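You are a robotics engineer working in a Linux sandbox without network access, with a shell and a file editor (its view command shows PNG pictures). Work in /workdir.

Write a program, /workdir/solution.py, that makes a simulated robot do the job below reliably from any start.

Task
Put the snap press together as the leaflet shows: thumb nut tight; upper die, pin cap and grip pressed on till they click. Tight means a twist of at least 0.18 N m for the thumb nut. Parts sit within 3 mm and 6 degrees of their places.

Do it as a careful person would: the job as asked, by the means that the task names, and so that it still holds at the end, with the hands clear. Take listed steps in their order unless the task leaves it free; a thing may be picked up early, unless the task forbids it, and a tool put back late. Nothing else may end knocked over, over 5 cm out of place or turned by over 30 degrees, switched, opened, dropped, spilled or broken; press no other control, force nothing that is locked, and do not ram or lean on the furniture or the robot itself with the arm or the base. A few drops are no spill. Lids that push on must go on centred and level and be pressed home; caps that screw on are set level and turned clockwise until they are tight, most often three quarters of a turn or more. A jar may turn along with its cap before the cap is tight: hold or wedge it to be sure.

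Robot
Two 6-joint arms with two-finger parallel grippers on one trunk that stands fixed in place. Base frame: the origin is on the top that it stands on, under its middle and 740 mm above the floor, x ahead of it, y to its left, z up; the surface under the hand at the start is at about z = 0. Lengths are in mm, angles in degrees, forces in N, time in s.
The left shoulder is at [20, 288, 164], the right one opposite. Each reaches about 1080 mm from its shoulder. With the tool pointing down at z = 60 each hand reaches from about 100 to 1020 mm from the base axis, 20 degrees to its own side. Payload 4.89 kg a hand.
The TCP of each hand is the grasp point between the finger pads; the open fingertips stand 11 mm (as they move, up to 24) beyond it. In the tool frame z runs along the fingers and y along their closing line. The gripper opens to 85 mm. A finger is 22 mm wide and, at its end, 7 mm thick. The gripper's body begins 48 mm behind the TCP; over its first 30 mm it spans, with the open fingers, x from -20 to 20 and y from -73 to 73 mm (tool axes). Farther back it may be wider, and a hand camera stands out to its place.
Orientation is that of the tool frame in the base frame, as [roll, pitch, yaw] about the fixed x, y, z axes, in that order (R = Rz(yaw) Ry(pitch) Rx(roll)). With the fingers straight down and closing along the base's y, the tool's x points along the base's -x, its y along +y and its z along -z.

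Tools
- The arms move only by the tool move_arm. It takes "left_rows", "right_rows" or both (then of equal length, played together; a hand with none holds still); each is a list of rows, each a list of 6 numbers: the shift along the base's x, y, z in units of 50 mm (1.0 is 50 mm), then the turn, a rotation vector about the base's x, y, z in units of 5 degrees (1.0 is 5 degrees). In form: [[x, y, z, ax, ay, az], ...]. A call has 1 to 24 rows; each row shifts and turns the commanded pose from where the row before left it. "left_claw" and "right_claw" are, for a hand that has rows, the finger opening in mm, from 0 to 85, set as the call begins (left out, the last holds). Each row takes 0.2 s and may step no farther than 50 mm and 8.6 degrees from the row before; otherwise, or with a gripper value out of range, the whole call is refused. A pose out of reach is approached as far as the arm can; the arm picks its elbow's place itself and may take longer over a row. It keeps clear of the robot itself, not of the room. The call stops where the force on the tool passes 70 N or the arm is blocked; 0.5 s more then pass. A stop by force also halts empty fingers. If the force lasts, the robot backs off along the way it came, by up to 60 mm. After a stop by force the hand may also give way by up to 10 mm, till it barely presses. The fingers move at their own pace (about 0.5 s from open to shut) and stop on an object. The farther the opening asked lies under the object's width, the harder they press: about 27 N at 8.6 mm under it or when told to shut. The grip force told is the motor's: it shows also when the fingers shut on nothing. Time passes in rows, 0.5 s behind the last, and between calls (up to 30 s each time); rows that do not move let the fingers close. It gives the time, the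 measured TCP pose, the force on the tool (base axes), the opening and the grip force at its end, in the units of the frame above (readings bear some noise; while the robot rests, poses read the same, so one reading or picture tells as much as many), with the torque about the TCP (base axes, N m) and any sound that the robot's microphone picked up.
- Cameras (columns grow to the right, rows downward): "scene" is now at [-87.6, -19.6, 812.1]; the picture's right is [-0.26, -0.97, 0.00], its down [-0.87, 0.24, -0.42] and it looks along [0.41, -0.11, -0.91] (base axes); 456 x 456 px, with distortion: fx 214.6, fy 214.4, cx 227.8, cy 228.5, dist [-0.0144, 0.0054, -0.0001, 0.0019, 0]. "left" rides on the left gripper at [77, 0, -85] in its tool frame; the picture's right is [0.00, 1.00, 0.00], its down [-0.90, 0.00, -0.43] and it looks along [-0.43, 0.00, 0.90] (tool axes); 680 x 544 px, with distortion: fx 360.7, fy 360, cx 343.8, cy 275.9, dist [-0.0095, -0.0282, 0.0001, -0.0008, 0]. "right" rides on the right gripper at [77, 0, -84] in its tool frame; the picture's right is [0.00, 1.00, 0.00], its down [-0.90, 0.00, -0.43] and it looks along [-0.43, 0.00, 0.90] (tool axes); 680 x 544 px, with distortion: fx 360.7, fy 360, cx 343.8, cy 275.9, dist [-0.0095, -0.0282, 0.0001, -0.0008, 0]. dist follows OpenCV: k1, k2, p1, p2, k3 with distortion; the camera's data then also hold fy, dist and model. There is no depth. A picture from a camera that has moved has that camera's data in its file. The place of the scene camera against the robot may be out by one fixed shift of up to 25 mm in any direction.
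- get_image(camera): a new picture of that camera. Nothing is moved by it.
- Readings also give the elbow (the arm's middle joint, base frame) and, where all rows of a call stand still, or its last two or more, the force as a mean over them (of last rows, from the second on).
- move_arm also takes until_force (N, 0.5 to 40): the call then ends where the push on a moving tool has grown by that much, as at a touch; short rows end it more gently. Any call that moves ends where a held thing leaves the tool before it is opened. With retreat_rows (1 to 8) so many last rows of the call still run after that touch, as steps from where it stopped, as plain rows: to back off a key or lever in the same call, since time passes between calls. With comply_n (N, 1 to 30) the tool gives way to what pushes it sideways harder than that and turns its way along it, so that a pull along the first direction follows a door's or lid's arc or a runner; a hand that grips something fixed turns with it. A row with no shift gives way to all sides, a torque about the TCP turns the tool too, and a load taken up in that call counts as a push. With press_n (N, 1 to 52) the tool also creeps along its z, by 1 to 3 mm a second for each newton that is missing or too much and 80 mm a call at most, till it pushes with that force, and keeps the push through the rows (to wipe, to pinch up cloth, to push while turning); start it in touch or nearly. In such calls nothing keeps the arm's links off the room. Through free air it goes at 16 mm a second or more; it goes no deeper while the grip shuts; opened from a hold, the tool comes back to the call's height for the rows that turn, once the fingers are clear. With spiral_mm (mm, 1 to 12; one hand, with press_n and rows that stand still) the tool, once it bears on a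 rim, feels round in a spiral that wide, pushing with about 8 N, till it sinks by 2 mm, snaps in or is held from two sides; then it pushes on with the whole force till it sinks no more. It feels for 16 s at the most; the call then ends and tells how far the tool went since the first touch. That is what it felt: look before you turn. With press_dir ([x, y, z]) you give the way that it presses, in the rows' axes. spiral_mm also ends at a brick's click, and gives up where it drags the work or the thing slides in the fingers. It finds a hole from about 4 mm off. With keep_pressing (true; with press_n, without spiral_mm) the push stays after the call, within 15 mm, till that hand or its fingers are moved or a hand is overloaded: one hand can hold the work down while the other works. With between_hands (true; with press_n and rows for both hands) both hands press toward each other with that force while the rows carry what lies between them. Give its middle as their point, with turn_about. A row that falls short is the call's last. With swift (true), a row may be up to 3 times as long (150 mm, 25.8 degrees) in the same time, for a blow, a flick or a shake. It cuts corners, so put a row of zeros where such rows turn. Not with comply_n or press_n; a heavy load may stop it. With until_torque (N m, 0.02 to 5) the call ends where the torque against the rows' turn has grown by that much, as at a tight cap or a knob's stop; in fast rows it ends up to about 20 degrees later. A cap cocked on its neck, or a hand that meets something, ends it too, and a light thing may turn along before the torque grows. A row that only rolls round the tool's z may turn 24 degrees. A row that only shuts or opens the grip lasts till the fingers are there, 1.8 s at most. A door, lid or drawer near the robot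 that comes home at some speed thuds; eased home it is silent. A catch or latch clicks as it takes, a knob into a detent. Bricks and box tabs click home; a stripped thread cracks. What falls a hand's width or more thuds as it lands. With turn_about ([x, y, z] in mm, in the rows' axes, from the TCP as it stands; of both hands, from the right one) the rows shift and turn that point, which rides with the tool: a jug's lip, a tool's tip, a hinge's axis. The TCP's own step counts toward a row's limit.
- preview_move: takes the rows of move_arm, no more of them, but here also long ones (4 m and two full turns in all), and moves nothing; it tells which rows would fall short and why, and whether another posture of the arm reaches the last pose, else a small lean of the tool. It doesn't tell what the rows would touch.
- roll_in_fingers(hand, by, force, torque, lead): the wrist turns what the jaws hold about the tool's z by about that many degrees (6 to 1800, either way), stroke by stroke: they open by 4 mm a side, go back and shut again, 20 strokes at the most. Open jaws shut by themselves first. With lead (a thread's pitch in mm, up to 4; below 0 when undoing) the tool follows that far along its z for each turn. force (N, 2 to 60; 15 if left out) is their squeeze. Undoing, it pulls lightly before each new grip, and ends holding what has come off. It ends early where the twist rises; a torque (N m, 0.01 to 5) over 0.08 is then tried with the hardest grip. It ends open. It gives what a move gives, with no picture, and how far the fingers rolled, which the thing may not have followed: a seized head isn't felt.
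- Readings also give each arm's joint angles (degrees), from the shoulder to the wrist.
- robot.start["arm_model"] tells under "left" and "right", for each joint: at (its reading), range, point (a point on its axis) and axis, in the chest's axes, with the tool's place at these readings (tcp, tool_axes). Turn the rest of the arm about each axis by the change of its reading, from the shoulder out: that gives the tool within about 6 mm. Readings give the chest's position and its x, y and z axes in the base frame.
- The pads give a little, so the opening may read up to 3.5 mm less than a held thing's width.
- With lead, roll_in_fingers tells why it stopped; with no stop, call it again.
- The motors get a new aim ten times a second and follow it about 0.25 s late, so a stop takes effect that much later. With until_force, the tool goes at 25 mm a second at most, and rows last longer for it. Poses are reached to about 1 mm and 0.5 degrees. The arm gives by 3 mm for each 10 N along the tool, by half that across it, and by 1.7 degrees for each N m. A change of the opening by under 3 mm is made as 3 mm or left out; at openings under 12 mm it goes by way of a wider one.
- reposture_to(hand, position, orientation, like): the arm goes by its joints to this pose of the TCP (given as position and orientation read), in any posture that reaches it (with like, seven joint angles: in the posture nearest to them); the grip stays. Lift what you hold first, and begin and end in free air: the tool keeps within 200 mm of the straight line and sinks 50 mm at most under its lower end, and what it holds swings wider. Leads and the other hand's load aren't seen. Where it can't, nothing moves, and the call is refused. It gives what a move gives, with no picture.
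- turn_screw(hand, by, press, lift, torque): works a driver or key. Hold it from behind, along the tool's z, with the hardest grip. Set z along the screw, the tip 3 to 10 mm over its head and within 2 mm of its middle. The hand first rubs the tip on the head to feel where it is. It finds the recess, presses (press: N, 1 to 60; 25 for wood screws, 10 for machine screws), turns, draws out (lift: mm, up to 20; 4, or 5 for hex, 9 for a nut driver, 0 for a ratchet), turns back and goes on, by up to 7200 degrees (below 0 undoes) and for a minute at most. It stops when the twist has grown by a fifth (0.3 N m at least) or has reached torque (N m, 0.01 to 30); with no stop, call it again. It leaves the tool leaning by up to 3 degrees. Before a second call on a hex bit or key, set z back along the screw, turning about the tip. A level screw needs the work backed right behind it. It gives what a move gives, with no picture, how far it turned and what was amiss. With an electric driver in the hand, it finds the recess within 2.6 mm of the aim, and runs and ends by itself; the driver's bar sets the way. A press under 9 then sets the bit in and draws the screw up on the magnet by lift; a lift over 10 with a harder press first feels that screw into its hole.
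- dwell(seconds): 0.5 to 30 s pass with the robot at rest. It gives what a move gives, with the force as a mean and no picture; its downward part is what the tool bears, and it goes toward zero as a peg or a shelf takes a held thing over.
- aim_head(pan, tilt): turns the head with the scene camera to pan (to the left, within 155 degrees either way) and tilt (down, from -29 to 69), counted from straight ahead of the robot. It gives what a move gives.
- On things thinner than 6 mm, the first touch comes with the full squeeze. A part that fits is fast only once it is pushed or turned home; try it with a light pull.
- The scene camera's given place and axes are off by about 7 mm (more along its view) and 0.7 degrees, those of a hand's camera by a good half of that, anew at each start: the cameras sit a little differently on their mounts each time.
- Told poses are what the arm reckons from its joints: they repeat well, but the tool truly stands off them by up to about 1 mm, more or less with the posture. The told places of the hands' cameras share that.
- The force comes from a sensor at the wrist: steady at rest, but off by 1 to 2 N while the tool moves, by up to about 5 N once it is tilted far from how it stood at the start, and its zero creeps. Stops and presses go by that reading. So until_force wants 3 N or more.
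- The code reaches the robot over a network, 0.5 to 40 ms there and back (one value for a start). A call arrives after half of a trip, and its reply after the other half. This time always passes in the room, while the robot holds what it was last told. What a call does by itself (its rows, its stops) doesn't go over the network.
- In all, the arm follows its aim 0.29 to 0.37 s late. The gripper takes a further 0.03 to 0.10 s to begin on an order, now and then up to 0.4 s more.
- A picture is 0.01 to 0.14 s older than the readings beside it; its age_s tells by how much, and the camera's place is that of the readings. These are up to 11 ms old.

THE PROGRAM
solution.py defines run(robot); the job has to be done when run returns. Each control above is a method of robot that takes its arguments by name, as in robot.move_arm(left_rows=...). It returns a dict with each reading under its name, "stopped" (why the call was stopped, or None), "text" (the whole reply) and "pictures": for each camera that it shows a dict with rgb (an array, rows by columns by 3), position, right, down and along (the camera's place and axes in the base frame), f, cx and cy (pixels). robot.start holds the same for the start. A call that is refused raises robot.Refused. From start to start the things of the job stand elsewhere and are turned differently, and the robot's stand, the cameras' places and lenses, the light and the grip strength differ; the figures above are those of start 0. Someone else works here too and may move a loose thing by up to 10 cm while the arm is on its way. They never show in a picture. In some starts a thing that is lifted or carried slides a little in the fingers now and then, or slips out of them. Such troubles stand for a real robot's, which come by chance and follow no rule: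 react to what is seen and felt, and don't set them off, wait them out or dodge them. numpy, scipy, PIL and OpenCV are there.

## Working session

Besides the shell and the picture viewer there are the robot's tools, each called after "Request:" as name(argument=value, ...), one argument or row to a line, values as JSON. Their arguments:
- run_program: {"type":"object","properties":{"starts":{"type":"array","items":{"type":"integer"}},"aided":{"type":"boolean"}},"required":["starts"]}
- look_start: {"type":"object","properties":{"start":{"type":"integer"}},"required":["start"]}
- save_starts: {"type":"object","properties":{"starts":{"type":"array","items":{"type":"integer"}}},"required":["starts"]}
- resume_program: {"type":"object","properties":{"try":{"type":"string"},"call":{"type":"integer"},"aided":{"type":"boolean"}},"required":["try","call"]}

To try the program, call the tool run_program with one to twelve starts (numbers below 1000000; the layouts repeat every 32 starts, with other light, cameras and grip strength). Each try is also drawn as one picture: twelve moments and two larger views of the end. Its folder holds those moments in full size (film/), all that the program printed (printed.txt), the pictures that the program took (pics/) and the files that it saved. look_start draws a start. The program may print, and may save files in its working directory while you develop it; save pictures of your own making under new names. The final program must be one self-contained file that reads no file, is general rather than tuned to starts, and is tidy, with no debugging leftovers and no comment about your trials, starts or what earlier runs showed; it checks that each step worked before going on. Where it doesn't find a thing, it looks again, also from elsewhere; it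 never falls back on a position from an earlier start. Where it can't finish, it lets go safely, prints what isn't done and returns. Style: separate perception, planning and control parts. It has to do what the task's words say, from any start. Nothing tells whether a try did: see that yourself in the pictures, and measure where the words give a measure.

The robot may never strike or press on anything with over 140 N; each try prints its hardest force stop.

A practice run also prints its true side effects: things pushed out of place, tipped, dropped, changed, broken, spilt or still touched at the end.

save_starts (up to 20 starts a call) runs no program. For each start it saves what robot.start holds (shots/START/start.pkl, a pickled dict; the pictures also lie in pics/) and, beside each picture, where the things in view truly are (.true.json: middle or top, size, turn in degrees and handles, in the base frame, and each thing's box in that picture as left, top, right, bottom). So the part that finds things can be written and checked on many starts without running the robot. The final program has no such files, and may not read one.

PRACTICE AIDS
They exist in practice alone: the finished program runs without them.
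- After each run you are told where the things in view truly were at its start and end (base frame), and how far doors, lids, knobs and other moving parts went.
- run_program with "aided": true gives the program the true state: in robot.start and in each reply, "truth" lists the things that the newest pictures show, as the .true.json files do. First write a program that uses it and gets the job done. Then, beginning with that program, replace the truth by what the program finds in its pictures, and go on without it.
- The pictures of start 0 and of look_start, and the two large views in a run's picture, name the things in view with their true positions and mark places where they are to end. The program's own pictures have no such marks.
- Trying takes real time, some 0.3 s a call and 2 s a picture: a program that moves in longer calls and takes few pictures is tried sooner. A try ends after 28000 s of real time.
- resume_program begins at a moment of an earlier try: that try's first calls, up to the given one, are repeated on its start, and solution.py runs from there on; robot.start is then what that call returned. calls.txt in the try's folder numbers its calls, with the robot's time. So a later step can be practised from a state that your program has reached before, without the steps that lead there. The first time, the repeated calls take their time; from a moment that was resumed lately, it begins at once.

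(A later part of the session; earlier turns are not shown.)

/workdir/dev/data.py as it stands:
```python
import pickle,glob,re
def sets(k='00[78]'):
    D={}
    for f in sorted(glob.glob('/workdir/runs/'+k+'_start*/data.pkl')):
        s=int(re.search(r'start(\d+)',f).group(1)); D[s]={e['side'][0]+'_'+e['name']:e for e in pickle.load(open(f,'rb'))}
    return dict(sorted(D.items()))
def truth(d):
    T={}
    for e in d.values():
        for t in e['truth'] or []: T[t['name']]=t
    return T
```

```bash
cd /workdir && cat src/f_workshop.py src/g_job.py; cat dev/wrap.py dev/build.py dev/s/s3.py
```

```text
# =============================================================================
# The job
# =============================================================================

FOUND = 0.42
LEAFLET_ZONE = Box((455, 800), (-700, 400), (0, 290)).solid
UNSEEN = LEAFLET_ZONE + Box((120, 460), (-700, 700), (0, 110)).solid
SIDES = {"left": 1, "right": -1}


class Workshop:
    """What is known of the bench, and the two hands that look at it and move over it."""

    def __init__(self, robot):
        readings = dict(robot.start)
        self.hands = {side: Hand(robot, side, readings) for side in SIDES}
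        self.things = {}
        self.clutter = UNSEEN

    @property
    def known(self):
        for hand in self.hands.values():
            if hand.load:
                hand.load.pose = hand.pose @ hand.held
        return list(self.things.values())

    @property
    def press(self):
        return self.things["press"]

    def other(self, hand):
        return next(other for other in self.hands.values() if other is not hand)

    def nearest_hand(self, point):
        return self.hands["left" if point[1] > self.press.pose[1, 3] else "right"]

    def obstacles(self, *without):
        return ROOM.solids + self.clutter + solids_of(thing for thing in self.known if thing not in without)

    def space(self, hand, opening=None):
        other = self.other(hand)
        obstacles = self.obstacles(hand.load) + arm_solids(other.side, other.pose, other.opening)
        load = hand.load and placed(hand.held, hand.load.model.balls)
        return Space(hand.side, obstacles, hand.opening if opening is None else opening, load)

    # --- Moving

    def withdraw(self, hand):
        """Takes a hand straight out into free air."""
        out = self.space(hand).way_out(hand.pose)
        if out is None:
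            out = shift(0, 0, 20) @ hand.pose @ shift(0, 0, -30)
        if not np.allclose(out, hand.pose):
            hand.aim = hand.pose
            hand.line(out, 8)

    def park(self, hand):
        place = self.press.pose[:3, 3] + (0, 450 * SIDES[hand.side], 350)
        self.travel(hand, shift(*place) @ leaning(180, 0), give_way=False)

    def travel(self, hand, goal, claw=None, give_way=True):
        """Takes a hand to a pose, or to the free air straight before it; the other hand may have to give way."""
        self.withdraw(hand)
        end = self.space(hand, claw).way_out(goal)
        route = None if end is None else self.space(hand, max(hand.opening, claw or 0)).route(hand.pose, end)
        if route is not None:
            hand.follow(route, claw)
        elif give_way:
            self.park(self.other(hand))
            self.travel(hand, goal, claw, give_way=False)
        else:
            raise Trouble(f"the {hand.side} arm finds no free way")

    # --- Looking

    def look(self, hand):
        picture = hand.picture()
        grippers = [Thing(each.side, hand_model(round(each.opening), each is not hand), each.pose)
                    for each in self.hands.values()]
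        return View(picture, hand.camera, grippers, Thing("pads", pad_model(hand.opening), hand.pose))

    def look_from(self, hand, choices, space):
        """A view from the first of these tool poses that the hand can get to, in a list."""
        for pose in itertools.islice(filter(space.admits, choices), 4):
            route = space.route(hand.pose, pose)
            if route is not None:
                hand.follow(route, FULL_OPENING)
                return [self.look(hand)]
        return []

    def look_towards(self, hand, target, distance, heading, tilt):
        """A view of a place from about this distance and direction, in a list."""
        self.withdraw(hand)
        changes = sorted(itertools.product((0, 40), (0, -15, 15, -30, 30), (0, -10, 10)), key=np.linalg.norm)
        return self.look_from(hand, (viewpoint(target, *np.add((distance, heading, tilt), change))
                                     for change in changes), self.space(hand, FULL_OPENING))

    def look_at(self, hand, thing, views=(), distances=(170, 230), tilts=(40, 25), keep_off=Solids()):
        """The view of a thing that adds most to these, in a list."""
        self.withdraw(hand)
        space = self.space(hand, FULL_OPENING)
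        space.obstacles += keep_off
        other = self.other(hand)
        blockers = (solids_of(each for each in self.known if each.name != thing.name).grown(-1) + self.clutter
                    + arm_solids(other.side, other.pose, other.opening))
        eyes = [view.eye for view in views]
        return self.look_from(hand, viewpoints(hand.side, hand.pose, thing, blockers, eyes, distances, tilts), space)

    def sweep(self, hand):
        """Views of the hand's half of the bench."""
        side = SIDES[hand.side]
        target = self.press.pose[:3, 3] + (0, 280 * side, 10)
        self.park(self.other(hand))
        return self.look_towards(hand, target, 330, 0, 30) + self.look_towards(hand, target, 330, 90 * side, 25)

    def circle(self, hand):
        """Views of the press from three sides."""
        target = self.press.pose[:3, 3] + 100 * UP
        return [view for distance, heading, tilt in ((270, 20, 20), (250, 80, 50), (250, 140, 35))
                for view in self.look_towards(hand, target, distance, -heading * SIDES[hand.side], tilt)]

    def add(self, name, model, views, region, upright_only=False, merit=FOUND):
        """Searches views for a thing, and keeps it if it is found."""
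        results = search(Thing(name, model, SAME), views, self.known, region, upright_only)
        if results and results[0][0] > merit:
            self.things[name] = results[0][1]
        return name in self.things

    def find_press(self):
        views = []
        for ahead, aside, tilt in ((330, 240, 0), (300, 170, 15), (380, 280, 0)):
            for side, hand in self.hands.items():
                views += self.look_towards(hand, (ahead, aside * SIDES[side], 0), 440, 0, tilt)
            if self.add("press", PRESS, views, ((200, 480), (-300, 300), (PRESS.centre[2],) * 2), True):
                self.things["press board"] = Thing("press board", PRESS_BOARD, self.press.pose)
                return views
        raise Trouble("the press is not to be seen")

    def survey(self):
        """Finds the press, the boards, the leaflet and the parts, and learns how the cameras sit."""
        for hand in self.hands.values():
            hand.line(shift(0, 0, 350 - hand.pose[2, 3]) @ hand.pose, 40)
        views, close = self.find_press(), []
        ends = BENCH_ENDS.solids.moved(shift(0, self.press.pose[1, 3], 0))
        self.clutter += ends
        for hand in self.hands.values():
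            views += self.sweep(hand)
            close += self.circle(hand)
        calibrate(self.press, close, self.known)
        self.things["press board"].pose = self.press.pose
        for view in views:
            view.refresh()
        views += close
        middle = self.press.pose[1, 3]
        for name, model, ahead in (("leaflet", LEAFLET, (450, 650)), ("small board", SMALL_BOARD, (220, 460)),
                                   ("lever board", LEVER_BOARD, (220, 460))):
            self.add(name, model, views, (ahead, (middle - 420, middle + 420), (model.centre[2],) * 2), True, 0.55)
        for name, (board, home) in HOMES.items():
            if board in self.things:
                self.things[name] = Thing(name, MODELS[name], self.things[board].pose @ home)
        for name in sorted(set(PARTS) - set(self.things), key=lambda name: -MODELS[name].radius):
            self.add(name, MODELS[name], views, ((150, 490), (middle - 500, middle + 450), (8, 44)), merit=0.3)
        self.clutter = ends + heaps(views, self.known) + (Solids() if "leaflet" in self.things else LEAFLET_ZONE)

    def guesses(self, name, views):
        """Yields places to look for a part at: where it was, round about in these views, then anywhere."""
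        thing, middle = Thing(name, MODELS[name], SAME), self.press.pose[1, 3]
        if name in self.things:
            thing = self.things.pop(name)
            yield thing
            x, y, _ = thing.centre
            yield from distinct(search(thing, views, self.known, ((x - 130, x + 130), (y - 130, y + 130), (8, 44))), 1)
        first = self.nearest_hand(thing.centre)
        views = []
        for hand in (first, self.other(first)):
            views += self.sweep(hand) + self.circle(hand)
            yield from distinct(search(thing, views, self.known, ((0, 720), (middle - 640, middle + 640), (8, 44))), 2)

    def locate(self, name):
        """Finds a loose part afresh from close by; gives the views that show it."""
        seen = []
        for guess in self.guesses(name, seen):
            for _ in range(2):
                self.things[name] = guess
                hand, views = self.nearest_hand(guess.centre), []
                for _ in range(2):
                    views += self.look_at(hand, guess, views, (170, 230) if guess.model.radius < 50 else (210, 260))
                del self.things[name]
                seen += views
                region = [(middle - reach, middle + reach) for middle, reach in zip(guess.centre, (20, 20, 12))]
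                merit, found = search(guess, views, self.known, region, tried=[guess.pose])[0]
                if merit > FOUND and len(views) == 2:
                    self.things[name] = found
                    return views
                if merit < 0.3:
                    break
                guess = found
        raise Trouble(f"the {name} is not to be found")


class Assembly:
    """The steps of the leaflet."""

    def __init__(self, shop):
        self.shop = shop
        self.done = []

    def seats(self, name):
        """The poses that the part may end in."""
        part = PARTS[name]
        seat = self.shop.things[part.host].pose @ part.seat
        return seat @ spins(name) if MODELS[name].is_round else seat[None]

    def pick(self, name):
        shop, part = self.shop, PARTS[name]
        views = shop.locate(name)
        thing = shop.things[name]
        if name == "return spring" and thing.pose[2, 2] < -0.3:
            thing.pose = thing.about_centre(turn(180, 0, 0)).pose
        near = shop.nearest_hand(thing.centre)
        plan = (plan_transfer(thing, near.side, self.seats(name), shop.obstacles(thing))
                or plan_transfer(thing, shop.other(near).side, self.seats(name), shop.obstacles(thing)))
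        if plan is None:
            raise Trouble(f"there is no way to take the {name}")
        hand = shop.hands[plan.side]
        shop.travel(hand, thing.pose @ plan.grasp, part.width + PICK_PLAY)
        for _ in range(2):
            views.append(shop.look(hand))
            if not follow_up(thing, views, shop.known):
                raise Trouble(f"the {name} has been moved")
            hand.creep(thing.pose @ plan.grasp)
            hand.settle(thing.pose @ plan.grasp)
        hand.rest(2, claw=0)
        if abs(hand.opening - part.width) > 3.5:
            hand.rest(1, claw=part.width + PICK_PLAY)
            raise Trouble(f"the fingers missed the {name}")
        hand.load, hand.held = thing, inverse(hand.pose) @ thing.pose
        hand.line(shift(0, 0, LIFT) @ hand.pose, 8)
        return hand

    def gauge(self, hand, views):
        """Measures how the load sits in the fingers, and where its host is."""
        shop, thing = self.shop, hand.load
        known, host = shop.known, shop.things[PARTS[thing.name].host]
        seen = sightings(shop.press, views, known)
        slack = [(view, SLACK) for view in views]
        fit(seen, slack, (4, 3, 2))
        pinch = hand.pose @ shift(0, 0, fingertip(hand.opening) - 8)
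        freedoms = [(thing, (3, 1, 3, 1.5, 6, 1.5), pinch)]
        seen += sightings(thing, views, known)
        if host is not shop.press:
            seen += sightings(host, views, known)
            freedoms.append((host, (0.7, 0.7, 0.7, 1, 1, 0 if host.model.is_round else 1)))
        fit(seen, freedoms + slack, (8, 6, 4, 3, 2, 2))
        hand.held = inverse(hand.pose) @ thing.pose
        return sharpness(sightings(thing, views, known))

    def seat_for(self, hand):
        """Of the poses that the load may end in, the best for the way it is held."""
        name = hand.load.name
        setting = plan_seat(name, hand.side, inverse(hand.held), self.seats(name), self.shop.obstacles(hand.load))
        if setting is None:
            raise Trouble(f"the {name} can't be set as it is held")
        return setting[1]

    def line_up(self, hand):
        """Brings the load before its seat and measures it there; gives the seat."""
        shop, thing = self.shop, hand.load
        part, host = PARTS[thing.name], shop.things[PARTS[thing.name].host]
        on_host = inverse(host.pose) @ self.seat_for(hand)

        def poised():
            return host.pose @ on_host @ shift(0, 0, part.lead) @ inverse(hand.held)

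        shop.travel(hand, poised())
        hand.creep(poised())
        views = [shop.look(hand)]
        at_seat = arm_solids(hand.side, host.pose @ on_host @ inverse(hand.held), hand.opening + RELEASE_PLAY)
        views += shop.look_at(shop.other(hand), thing, views, (170, 210, 260), (75, 60, 45, 30), at_seat)
        self.gauge(hand, views)
        hand.settle(poised())
        return host.pose @ on_host

    def depth_left(self, hand, seat):
        return (inverse(seat) @ hand.pose @ hand.held)[2, 3]

    def slide(self, hand, seat, force=5):
        """Moves the load along its way in till it meets something; gives how far it is from the seat."""
        goal = seat @ shift(0, 0, -2.5) @ inverse(hand.held)
        hand.line(goal, 1.5, until_force=force)
        return self.depth_left(hand, seat)

    def release(self, hand):
        thing = hand.load
        thing.pose = hand.pose @ hand.held
        hand.load = None
        hand.rest(2, claw=hand.opening + RELEASE_PLAY)
        self.shop.withdraw(hand)

    def set_in(self, name):
        hand = self.pick(name)
        seat = self.line_up(hand)
        left = self.slide(hand, seat)
        if left > 2:
            raise Trouble(f"the {name} stops {left:.1f} mm short")
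        self.release(hand)


def run(robot):
    shop = Workshop(robot)
    shop.survey()


# ---------------------------------------------------------------- dev wrapper
import pickle, base64, zlib, time, traceback, re
from PIL import Image
np.set_printoptions(precision=2, suppress=True, linewidth=200)
def dsc(P): return f'h{math.degrees(math.atan2(P[1,2],P[0,2])):.0f} t{angle_between(P[:3,2],-UP):.0f} cam{"up" if P[2,0]>=0 else "dn"}'
def six(p): return np.r_[p[:3,3],rotation_vector(p)]
class Proxy:
    def __init__(s, robot, n=0):
        s._r=robot; s.n=n; s.start=robot.start; s.Refused=robot.Refused; s.verbose=False; s.truth={}; s.t=robot.start.get('t',0); s.shots=[]
        s.truth.update({t['name']:t for t in robot.start.get('truth') or []})
    def __getattr__(s, k):
        f=getattr(s._r,k)
        def call(**a):
            r=f(**a); s.n+=1; s.t=r.get('t',s.t); s.last=r
            s.truth.update({t['name']:t for t in r.get('truth') or []})
            known={'t','text','stopped','pictures','truth','chest position','chest axes','head pan, tilt'}
            extra={q:v for q,v in r.items() if q not in known and not q.startswith(('left','right','stopped in'))}
            if k!='get_image' and (s.verbose or a.get('left_claw')==0 or a.get('right_claw')==0 or r['stopped'] or extra or 'click' in r['text'] or 'thud' in r['text']):
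                o={q:v for q,v in a.items() if not q.endswith('rows')}
                msg=' '.join(f"{d[0]}:p{np.array(r[d+'_position'])} F{np.array(r[d+'_contact_force'])} T{np.array(r[d+'_wrist_torque'])} o{r[d+'_opening']} g{r[d+'_grip_force']}" for d in('left','right') if d+'_rows' in a or a.get('hand')==d)
                log(f'   [{k}] {o} {msg} stop={(r["stopped"] or '').replace('the force on the tool changed by as much as was asked; the commanded pose now lies on the row','ASKED').replace("'s line, as far along as the tool got",'')} {extra or ""}')
                if s.verbose==2: log(r['text'])
            return r
        return call
PX=None; TILES=[]; SHOTS=[]
LOG=[]
def log(*a): LOG.append(f'#{PX.n} t{PX.t:.0f} '+' '.join(map(str,a)))
def tile(v,things,others=None,size=300,pad=14,label='',focus=None):
    others=others or Solids(); P=[]
    for t in things: P.append(v.outline(t,Solids.union([others]+[o.solids for o in things if o is not t]))[1])
    uv=np.vstack(P); f=v.project(carry(focus.pose,np.vstack(focus.model.hulls))) if focus else uv
    if not len(f): return np.zeros((size,size,3),np.uint8)
    c=(f.min(0)+f.max(0))/2; S=size/((f.max(0)-f.min(0)).max()+2*pad)
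    M=np.array([[S,0,size/2-S*c[0]],[0,S,size/2-S*c[1]]])
    im=cv2.warpAffine((255*np.clip(v.image,0,1)**.75).astype(np.uint8),M,(size,size),flags=cv2.INTER_CUBIC)
    for q in uv:
        x,y=np.round(M[:,:2]@q+M[:,2]).astype(int)
        if 0<x<size and 0<y<size: im[y-1:y+1,x-1:x+1]=(255,0,255)
    cv2.putText(im,label,(3,14),0,.45,(0,255,255)); return im
def flush_tiles():
    for k in range(0,len(TILES),24):
        ims=TILES[k:k+24]
        while len(ims)%6: ims.append(np.zeros_like(ims[0]))
        Image.fromarray(np.vstack([np.hstack(ims[i:i+6]) for i in range(0,len(ims),6)])).save(f'tiles{k//24}.jpg',quality=88)
    pickle.dump(SHOTS,open('shots.pkl','wb'))
TN={'press':'press frame','small board':'small parts board','leaflet':'press leaflet'}
def against(t):
    q=PX.truth.get(TN.get(t.name,t.name))
    s=f'{t.name} c{t.centre} ax{t.pose[:3,2]}'
    return s+(f' err{t.centre-q["centre"]} tilt {q["tilt"]}' if q else '')
def state_of(job):
    s=job.shop
    return dict(things={n:t.pose for n,t in s.things.items()},clutter=s.clutter.rows.astype(np.float32),job={k:v for k,v in vars(job).items() if k!='shop'},
      shop={k:v for k,v in vars(s).items() if k not in('things','clutter','hands')},
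      hands={d:dict(cam=h.camera.pose,cast=h.camera.cast,aim=h.aim,held=h.held,load=h.load and h.load.name) for d,h in s.hands.items()},n=PX.n)
ALL=lambda:{**MODELS,'press':PRESS,'press board':PRESS_BOARD,'small board':SMALL_BOARD,'lever board':LEVER_BOARD,'leaflet':LEAFLET}
def restore(job,st):
    s=job.shop; s.things={n:Thing(n,ALL()[n],p) for n,p in st['things'].items()}; s.clutter=Solids(st['clutter']); vars(job).update(st['job']); vars(s).update(st['shop'])
    for d,h in s.hands.items():
        q=st['hands'][d]; h.camera.pose=q['cam']; h.camera.cast=q['cast']; h.aim=q['aim']; h.held=q['held']; h.load=s.things.get(q['load'])
    PX.n=st['n']
def mark(label=''):
    pickle.dump(state_of(JOB),open(f'state{PX.n}.pkl','wb')); log('== state',label)
def patch(cls,name,after=None,before=None):
    f=getattr(cls,name)
    def g(self,*a,**k):
        if before: before(self,*a,**k)
        t0=time.process_time(); r=f(self,*a,**k)
        if after: after(self,r,time.process_time()-t0,*a,**k)
        return r
    setattr(cls,name,g)
def _pic(h,r,dt): h._pic=r
patch(Hand,'picture',_pic)
def _look(s,v,dt,h):
    v.n=PX.n; v.side=h.side
    SHOTS.append(dict(n=PX.n,side=h.side,picture={k:x for k,x in h._pic.items() if k!='rgb'},hands={d:(q.pose,q.opening) for d,q in s.hands.items()},cam=h.camera.pose,cast=h.camera.cast,
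        things={t.name:t.pose for t in s.known},truth=PX.last.get('truth'),load={d:q.load and q.load.name for d,q in s.hands.items()}))
patch(Workshop,'look',_look)
def show(views,things,label,focus=None,pad=14):
    for v in views: TILES.append(tile(v,things,solids_of(t for t in JOB.shop.known if t not in things),label=f'{v.n}{v.side[0]} {label}',focus=focus or things[0],pad=pad))
_search=search
def search(thing,views,*a,**k):
    t0=time.process_time(); R=_search(thing,views,*a,**k)
    if R: log(f'  search {R[0][0]:.2f} {against(R[0][1])} {time.process_time()-t0:.0f}s')
    else: log('  search nothing',thing.name)
    return R
_plan=plan_transfer
def plan_transfer(thing,*a,**k):
    t0=time.process_time(); p=_plan(thing,*a,**k)
    if p:
        def d(P): return f'h{math.degrees(math.atan2(P[1,2],P[0,2])):.0f} t{angle_between(P[:3,2],-UP):.0f} cam{"up" if P[2,0]>=0 else "dn"}'
        log(f'  plan {p.side} tcp{p.grasp[:3,3]} pick {d(thing.pose@p.grasp)} set {d(p.seat@p.grasp)} {time.process_time()-t0:.0f}s')
    return p
_cal=calibrate
def calibrate(press,views,known):
    m=_cal(press,views,known); log(f'  calib {m:.2f}',against(press),*[six(c.pose) for c in dict.fromkeys(v.camera for v in views)]); return m
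_fu=follow_up
def follow_up(thing,views,known):
    c=thing.centre; r=_fu(thing,views,known); m=sharpness(sightings(thing,views[-1:],known)); log(f'  follow {m:.2f} d{thing.centre-c}',against(thing)); show(views[-1:],[thing],f'follow {m:.2f}'); return r
def retry(f,*a):
    for k in range(3):
        try: return f(*a)
        except Trouble as e: log('TROUBLE',e)
    raise Trouble('gave up')
def _loc(s,views,dt,name): show(views,[s.things[name]],name)
patch(Workshop,'locate',_loc)
def _g0(s,h,views): s._held=h.held
def _g(s,m,dt,h,views):
    host=s.shop.things[PARTS[h.load.name].host]; d=h.held@shift(*h.load.model.centre); e=s._held@shift(*h.load.model.centre); del s._held
    log(f'  gauge {m:.2f} views {len(views)} d{d[:3,3]-e[:3,3]} r{rotation_vector(d@inverse(e))} slack',*[six(v.pose)[:3] for v in views],against(h.load),'| host',six(inverse(s.shop.press.pose)@host.pose)[:3])
    show(views,list(dict.fromkeys([h.load,host,s.shop.press])),f'{h.load.name} {m:.2f}',pad=40)
patch(Assembly,'gauge',_g,_g0)
patch(Assembly,'pick',lambda s,h,dt,n:(log(f'  picked {n} opening {h.opening} cpu {dt:.0f}s'),mark('picked '+n)))
patch(Assembly,'slide',lambda s,r,dt,h,*a,**k:log(f'  slide left {r:.2f} F{h.force}'))
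def run(robot):
    global PX,JOB
    PX=Proxy(robot); JOB=Assembly(Workshop(PX))
    if STATE: restore(JOB,pickle.loads(zlib.decompress(base64.b64decode(STATE))))
    try: script(JOB,JOB.shop)
    except Exception as e: log(traceback.format_exc()[-900:]); print(repr(e))
    finally: log('end'); flush_tiles(); open('log.txt','w').write('\n'.join(LOG)+'\n')
"""build.py final | build.py SCRIPT [statefile]"""
import sys,glob,base64,zlib,re
src=''.join(open(f).read() for f in sorted(glob.glob('/workdir/src/[a-z]_*.py')))
if sys.argv[1]!='final':
    st=base64.b64encode(zlib.compress(open(sys.argv[2],'rb').read(),9)).decode() if len(sys.argv)>2 else ''
    src+=open('/workdir/dev/wrap.py').read()+'\n'+open(sys.argv[1]).read()+f'\nSTATE={st!r}\n'
compile(src,'solution.py','exec'); open('/workdir/solution.py','w').write(src); print(len(src.splitlines()),'lines')
def script(job,shop):
    h=shop.hands['left']; nut=h.load; seat=job.seats('thumb nut')[0]
    PX.verbose=1
    ax=shift(*seat[:3,3])
    sw=lambda p,a: ax@turn(0,0,a)@inverse(ax)@p
    shop.park(shop.hands['right'])
    sp=Space('left',shop.obstacles(nut),38)
    p0=h.pose
    log([(a,round(sp.hand_gap(sw(p0,a))),sp.admits_arm(sw(p0,a))) for a in range(-60,150,10)])
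    ok=[a for a in range(-60,150,5) if sp.hand_gap(shift(0,0,-6)@sw(p0,a))>1.5 and sp.admits_arm(sw(p0,a))]
    lo,hi=min(ok),max(ok); log(lo,hi); at=0
    for k in range(16):
        h.rest(1,claw=37)
        p=sw(h.pose,-at); p[:2,3]=p0[:2,3]; p[:3,:3]=p0[:3,:3]
        h.play([sw(p,a) for a in spread(at,hi,8)[1:]]); h.settle(sw(p,hi),0.4)
        h.rest(1,claw=0)
        t=h.play([sw(p,a) for a in spread(hi,lo,6)[1:]],press_n=5,press_dir=[0,0,-1],until_torque=0.25); at=lo
        log('left',job.depth_left(h,seat),dsc(h.pose))
        if t: break
    mark('turned')
    h.rest(3); shop.look(h); log(PX.truth['thumb nut'])
```

```bash
cd /workdir; cat dev/lib.py; ls runs; cat runs/015*/log.txt | tail -20
```

```text
import glob,sys,time,pickle,re,os
sys.path.insert(0,'/workdir/dev')
_src=''.join(open(f).read() for f in sorted(glob.glob('/workdir/src/[a-z]_*.py')))
open('/tmp/all.py','w').write(_src)
exec(compile(_src,'/tmp/all.py','exec'))
from data import *
from PIL import Image
np.set_printoptions(precision=2,suppress=True,linewidth=160)
ALL={**MODELS,'press':PRESS,'press board':PRESS_BOARD,'small board':SMALL_BOARD,'lever board':LEVER_BOARD,'leaflet':LEAFLET}
def mkviews(d):
    cams={'left':Camera(),'right':Camera()}; V={}
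    for n,e in d.items():
        v=View(e['picture'],cams[e['side']],[Thing('hand',hand_model(round(e['opening']),False),e['pose'])],Thing('pads',pad_model(e['opening']),e['pose'])); v.tool=e['pose']; v.name=n; v.opening=e['opening']; V[n]=v
    return cams,V
def rundir(k): return glob.glob(f'/workdir/runs/{k}*')[0]
class Run:
    """shots of a dev run: view(n) and things(n)"""
    def __init__(s,k):
        s.dir=rundir(k); s.shots={e['n']:e for e in pickle.load(open(s.dir+'/shots.pkl','rb'))}
        s.cams={}
        for e in s.shots.values():
            c=s.cams.setdefault(e['side'],Camera()); c.pose=e['cam']; c.cast=e['cast']
        s.files={}
        for side in('left','right'):
            fs=sorted((f for f in glob.glob(s.dir+f'/pics/*_{side}.png')),key=lambda f:int(os.path.basename(f).split('_')[0]))
            ns=[n for n,e in s.shots.items() if e['side']==side]
            s.files.update(zip(ns,fs[len(fs)-len(ns):]))
    def view(s,n):
        e=s.shots[n]; pic=dict(e['picture'],rgb=np.array(Image.open(s.files[n]).convert('RGB')))
        p,o=e['hands'][e['side']]
        v=View(pic,s.cams[e['side']],[Thing(d,hand_model(round(q[1]),d!=e['side']),q[0]) for d,q in e['hands'].items()],Thing('pads',pad_model(o),p)); v.n=n; v.side=e['side']; v.tool=p; return v
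    def things(s,n): return {k:Thing(k,ALL[k],p) for k,p in s.shots[n]['things'].items()}
    def truth(s,n): return {t['name']:t for t in s.shots[n]['truth'] or []}
def six(p): return np.r_[p[:3,3],rotation_vector(p)]
def tile(v,things,others=None,size=300,pad=10,label='',focus=None):
    others=others or Solids(); P=[]
    for t in things: P.append(v.outline(t,Solids.union([others]+[o.solids for o in things if o is not t]))[1])
    uv=np.vstack(P); f=v.project(carry(focus.pose,np.vstack(focus.model.hulls))) if focus else uv
    if not len(f): return np.zeros((size,size,3),np.uint8)
    c=(f.min(0)+f.max(0))/2; S=size/((f.max(0)-f.min(0)).max()+2*pad)
    M=np.array([[S,0,size/2-S*c[0]],[0,S,size/2-S*c[1]]])
    im=cv2.warpAffine((255*np.clip(v.image,0,1)**.75).astype(np.uint8),M,(size,size),flags=cv2.INTER_CUBIC)
    for q in uv:
        x,y=np.round(M[:,:2]@q+M[:,2]).astype(int)
        if 0<x<size and 0<y<size: im[y-1:y+1,x-1:x+1]=(255,0,255)
    cv2.putText(im,label,(3,14),0,.45,(0,255,255)); return im
def sheet(ims,out,cols):
    ims=list(ims)
    while len(ims)%cols: ims.append(np.zeros_like(ims[0]))
    Image.fromarray(np.vstack([np.hstack(ims[i:i+cols]) for i in range(0,len(ims),cols)])).save(out)
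def dsc(P): return f'h{math.degrees(math.atan2(P[1,2],P[0,2])):.0f} t{angle_between(P[:3,2],-UP):.0f} cam{"up" if P[2,0]>=0 else "dn"}'
003_start5
004_start5
005_start5
006_start5
007_start0
007_start13
007_start3
007_start7
008_start1
008_start11
008_start12
008_start18
008_start21
008_start23
008_start28
008_start30
008_start4
008_start6
009_start35
009_start38
009_start39
009_start45
009_start55
009_start60
010_start35
010_start5
011_start35
011_start5
012_start35
012_start5
013_start5
014_start5
015_start5
  File "solution.py", line 1854, in run
    try: script(JOB,JOB.shop)
         ~~~~~~^^^^^^^^^^^^^^
  File "solution.py", line 1872, in script
    h.play([sw(p,a) for a in spread(at,hi,8)[1:]]); h.settle(sw(p,hi),0.4)
    ~~~~~~^^^^^^^^^^^^^^^^^^^^^^^^^^^^^^^^^^^^^^^^
  File "solution.py", line 1382, in play
    return drive({self: poses}, {self: claw}, **options)
  File "solution.py", line 1321, in drive
    reply = leader.robot.move_arm(**call, **options)
  File "solution.py", line 1749, in call
    r=f(**a); s.n+=1; s.t=r.get('t',s.t); s.last=r
           ~~~~~~~~~~~~^^
Refused: row 1 steps farther than a row can; nothing moved

#152 t266 end
```

View /workdir/start0/pics/000_scene.png

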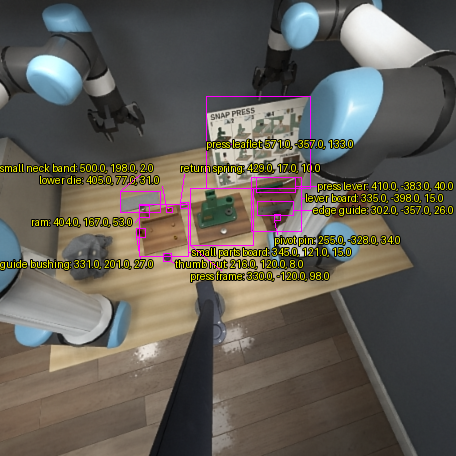

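```bash
cd /workdir && ls pics | head -30; ls runs/003_start5 runs/003_start5/pics | head -60; ls /tmp/*.png /tmp/*.jpg 2>/dev/null | head -80; cat runs/015*/log.txt | head -30
```

```text
runs/003_start5:
pics

runs/003_start5/pics:
000_left.json
000_left.png
000_right.json
000_right.png
000_scene.json
000_scene.png
/tmp/a.png
/tmp/b.png
/tmp/h35.png
/tmp/h38.png
/tmp/h39.png
/tmp/h45.png
/tmp/h55.png
/tmp/l_b0.png
/tmp/leaf.png
/tmp/leaf_00.png
/tmp/leaf_01.png
/tmp/leaf_10.png
/tmp/leaf_11.png
/tmp/leaf_20.png
/tmp/leaf_21.png
/tmp/m0.png
/tmp/m1.png
/tmp/o.png
/tmp/p_top0.png
/tmp/r_b0.png
/tmp/s_top.png
#142 t249    [move_arm] {} r:p[ 371.7 -375.2  354. ] F[-0.2 -0.2  0.9] T[ 0.04 -0.05  0.  ] o85.2 g0.1 stop= 
#143 t251    [move_arm] {} r:p[ 330.2 -420.   350.2] F[ 0.5 -0.4  0.5] T[ 0.08  0.06 -0.01] o85.2 g0.1 stop= 
#143 t251 [(-60, -19, np.False_), (-50, -14, np.True_), (-40, -8, np.True_), (-30, 1, np.True_), (-20, 8, np.True_), (-10, 8, False), (0, 8, False), (10, 8, np.True_), (20, 8, np.True_), (30, 8, np.True_), (40, 9, np.True_), (50, 9, np.True_), (60, 8, np.True_), (70, 7, np.True_), (80, 4, np.True_), (90, 5, np.True_), (100, 2, np.True_), (110, -1, np.True_), (120, -12, np.True_), (130, -17, np.True_), (140, -20, np.True_)]
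#143 t251 -25 100
#144 t252    [move_arm] {'left_claw': 37.0} l:p[254.8  39.   68.1] F[-0.8 -0.6  0.7] T[ 0.18 -0.02 -0.04] o36.8 g0.1 stop= 
#145 t256    [move_arm] {} l:p[257.6  29.   66.7] F[-0.3  1.5 -1.3] T[-0.16 -0.12 -0.07] o36.8 g0.1 stop= 
#146 t257    [move_arm] {} l:p[258.1  28.7  67.8] F[ 0.4  1.4 -1.2] T[-0.14 -0.03 -0.02] o36.8 g0.1 stop= 
#147 t257    [move_arm] {} l:p[256.9  28.6  67.8] F[ 0.2  1.7 -1.3] T[-0.17 -0.05 -0.04] o36.8 g0.1 stop= 
#148 t258    [move_arm] {} l:p[258.1  28.4  68.9] F[ 0.2  1.7 -1.5] T[-0.16 -0.05 -0.05] o36.8 g0.1 stop= 
#149 t259    [move_arm] {} l:p[256.8  28.7  67.9] F[ 0.1  1.4 -1.1] T[-0.14 -0.07 -0.05] o36.8 g0.0 stop= 
#150 t260    [move_arm] {'left_claw': 0.0} l:p[256.3  28.9  67.9] F[-3.5  5.2 -0.1] T[-0.1  -0.09  0.  ] o27.6 g43.7 stop= 
#151 t264    [move_arm] {'press_n': 5, 'press_dir': [0, 0, -1], 'until_torque': 0.25} l:p[254.1  39.   67.6] F[-0.9  4.4  3.2] T[ 0.19 -0.01 -0.01] o27.6 g43.9 stop= 
#151 t264 left 6.222211693161743 h-39 t29 camup
#152 t266    [move_arm] {'left_claw': 37.0} l:p[254.2  39.1  67.6] F[-0.6 -0.6  0.2] T[ 0.17 -0.02 -0.05] o37.6 g0.0 stop= 
#152 t266 Traceback (most recent call last):
  File "solution.py", line 1854, in run
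    try: script(JOB,JOB.shop)
         ~~~~~~^^^^^^^^^^^^^^
  File "solution.py", line 1872, in script
    h.play([sw(p,a) for a in spread(at,hi,8)[1:]]); h.settle(sw(p,hi),0.4)
    ~~~~~~^^^^^^^^^^^^^^^^^^^^^^^^^^^^^^^^^^^^^^^^
  File "solution.py", line 1382, in play
    return drive({self: poses}, {self: claw}, **options)
  File "solution.py", line 1321, in drive
    reply = leader.robot.move_arm(**call, **options)
  File "solution.py", line 1749, in call
    r=f(**a); s.n+=1; s.t=r.get('t',s.t); s.last=r
           ~~~~~~~~~~~~^^
```

View /tmp/leaf.png

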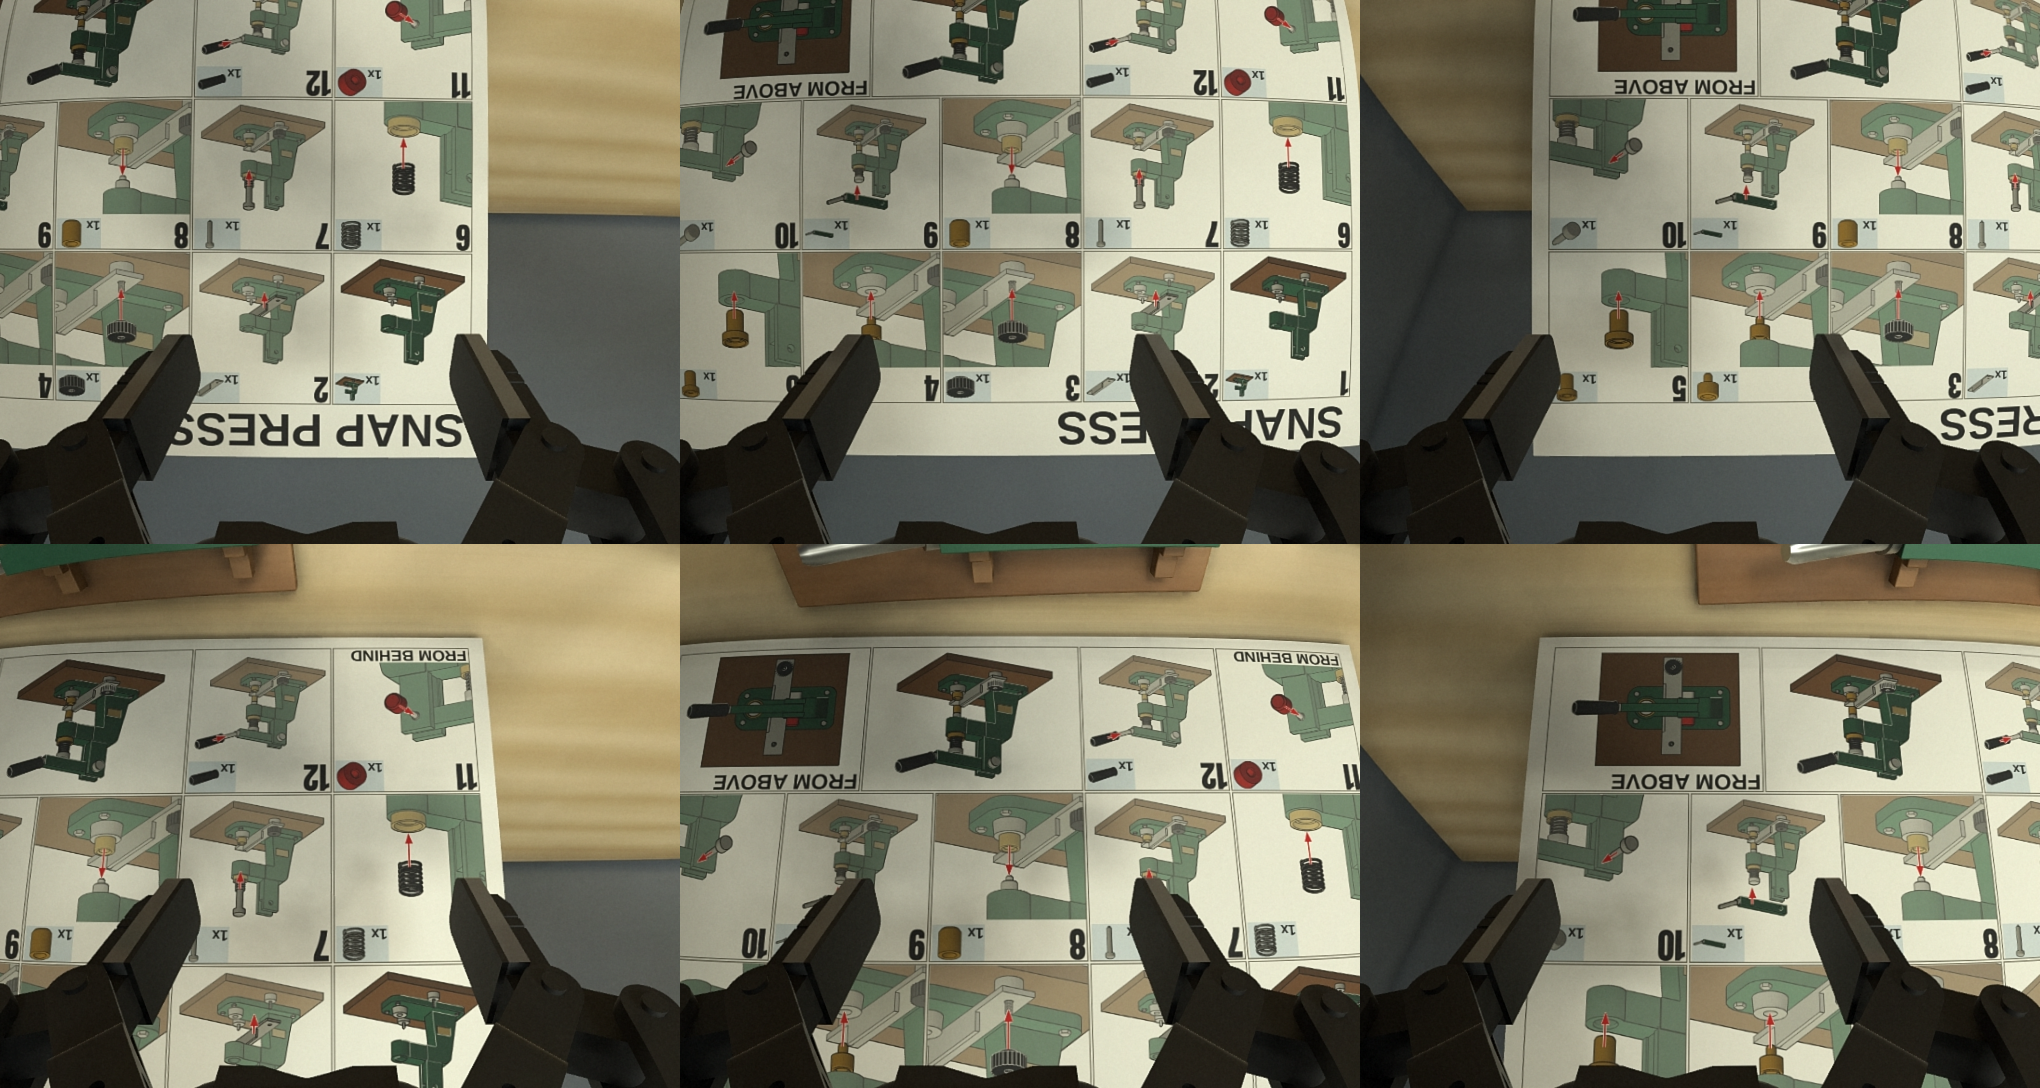

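```bash
cd /workdir && ls runs/015_start5 runs/015_start5/film; cat runs/015_start5/calls.txt | tail -14 | cut -c1-400; cat runs/014_start5/log.txt | cut -c1-300 | tail -30
```

```text
runs/015_start5:
calls.txt
film
film.png
log.txt
printed.txt
shots.pkl
solution.py

runs/015_start5/film:
00_243s.png
01_243s.png
02_243s.png
03_256s.png
04_256s.png
05_256s.png
06_256s.png
07_256s.png
08_256s.png
09_266s.png
10_266s.png
11_266s.png
139 241.2 s move_arm
140 242.7 s move_arm
141 243.5 s move_arm
142 249.3 s move_arm
143 250.8 s move_arm
144 252.3 s move_arm
145 255.6 s move_arm
146 256.6 s move_arm
147 257.4 s move_arm
148 258.3 s move_arm
149 259.1 s move_arm
150 260.2 s move_arm
151 264.2 s move_arm
152 265.7 s move_arm
#142 t249    [move_arm] {} r:p[ 371.4 -374.8  353.9] F[ 0.  -0.3  0.9] T[ 0.04 -0.02 -0.01] o85.2 g0.0 stop= 
#143 t251    [move_arm] {} r:p[ 330.4 -419.5  350.7] F[0.9 0.2 0.4] T[0.   0.13 0.  ] o85.2 g0.1 stop= 
#143 t251 [(-60, -19, np.False_), (-50, -14, np.True_), (-40, -8, np.True_), (-30, 1, np.True_), (-20, 8, np.True_), (-10, 8, False), (0, 8, False), (10, 8, np.True_), (20, 8, np.True_), (30, 8, np.True_), (40, 9, np.True_), (50, 9, np.True_), (60, 8, np.True_), (70, 7, np.True_), (80, 4, np.True_),
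#143 t251 -25 100
#144 t252    [move_arm] {'left_claw': 37.0} l:p[254.8  39.   68.1] F[-0.8 -0.6  0.6] T[ 0.19 -0.04 -0.05] o36.8 g0.1 stop= 
#145 t256    [move_arm] {} l:p[257.8  29.3  66.5] F[-0.2  1.4 -1.3] T[-0.15 -0.11 -0.07] o36.8 g0.0 stop= 
#146 t256    [move_arm] {} l:p[257.8  28.1  68.6] F[ 0.4  1.7 -1.4] T[-0.16 -0.03 -0.05] o36.8 g0.0 stop= 
#147 t257    [move_arm] {} l:p[257.   29.   67.6] F[ 0.3  1.6 -0.8] T[-0.18 -0.02 -0.04] o36.8 g0.1 stop= 
#148 t258    [move_arm] {} l:p[258.   28.   68.7] F[ 0.   1.6 -1. ] T[-0.18 -0.07 -0.05] o36.8 g0.2 stop= 
#149 t259    [move_arm] {} l:p[257.1  29.1  67.7] F[ 0.2  1.5 -0.9] T[-0.17 -0.05 -0.04] o36.8 g0.0 stop= 
#150 t260    [move_arm] {'left_claw': 0.0} l:p[256.7  29.3  67.7] F[-2.   2.9 -0.8] T[-0.15 -0.06 -0.04] o28.1 g43.7 stop= 
#151 t264    [move_arm] {'press_n': 5, 'press_dir': [0, 0, -1], 'until_torque': 0.25} l:p[254.5  38.9  67.3] F[2.5 3.6 2.2] T[ 0.17 -0.01 -0.01] o27.6 g43.9 stop= 
#151 t264 Traceback (most recent call last):
  File "solution.py", line 1854, in run
    try: script(JOB,JOB.shop)
         ~~~~~~^^^^^^^^^^^^^^
  File "solution.py", line 1875, in script
    log('left',job.depth_left(h,seat),dsc(h.pose),PX.truth['thumb nut'])
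                                                  ~~~~~~~~^^^^^^^^^^^^^
KeyError: 'thumb nut'

#151 t264 end
```

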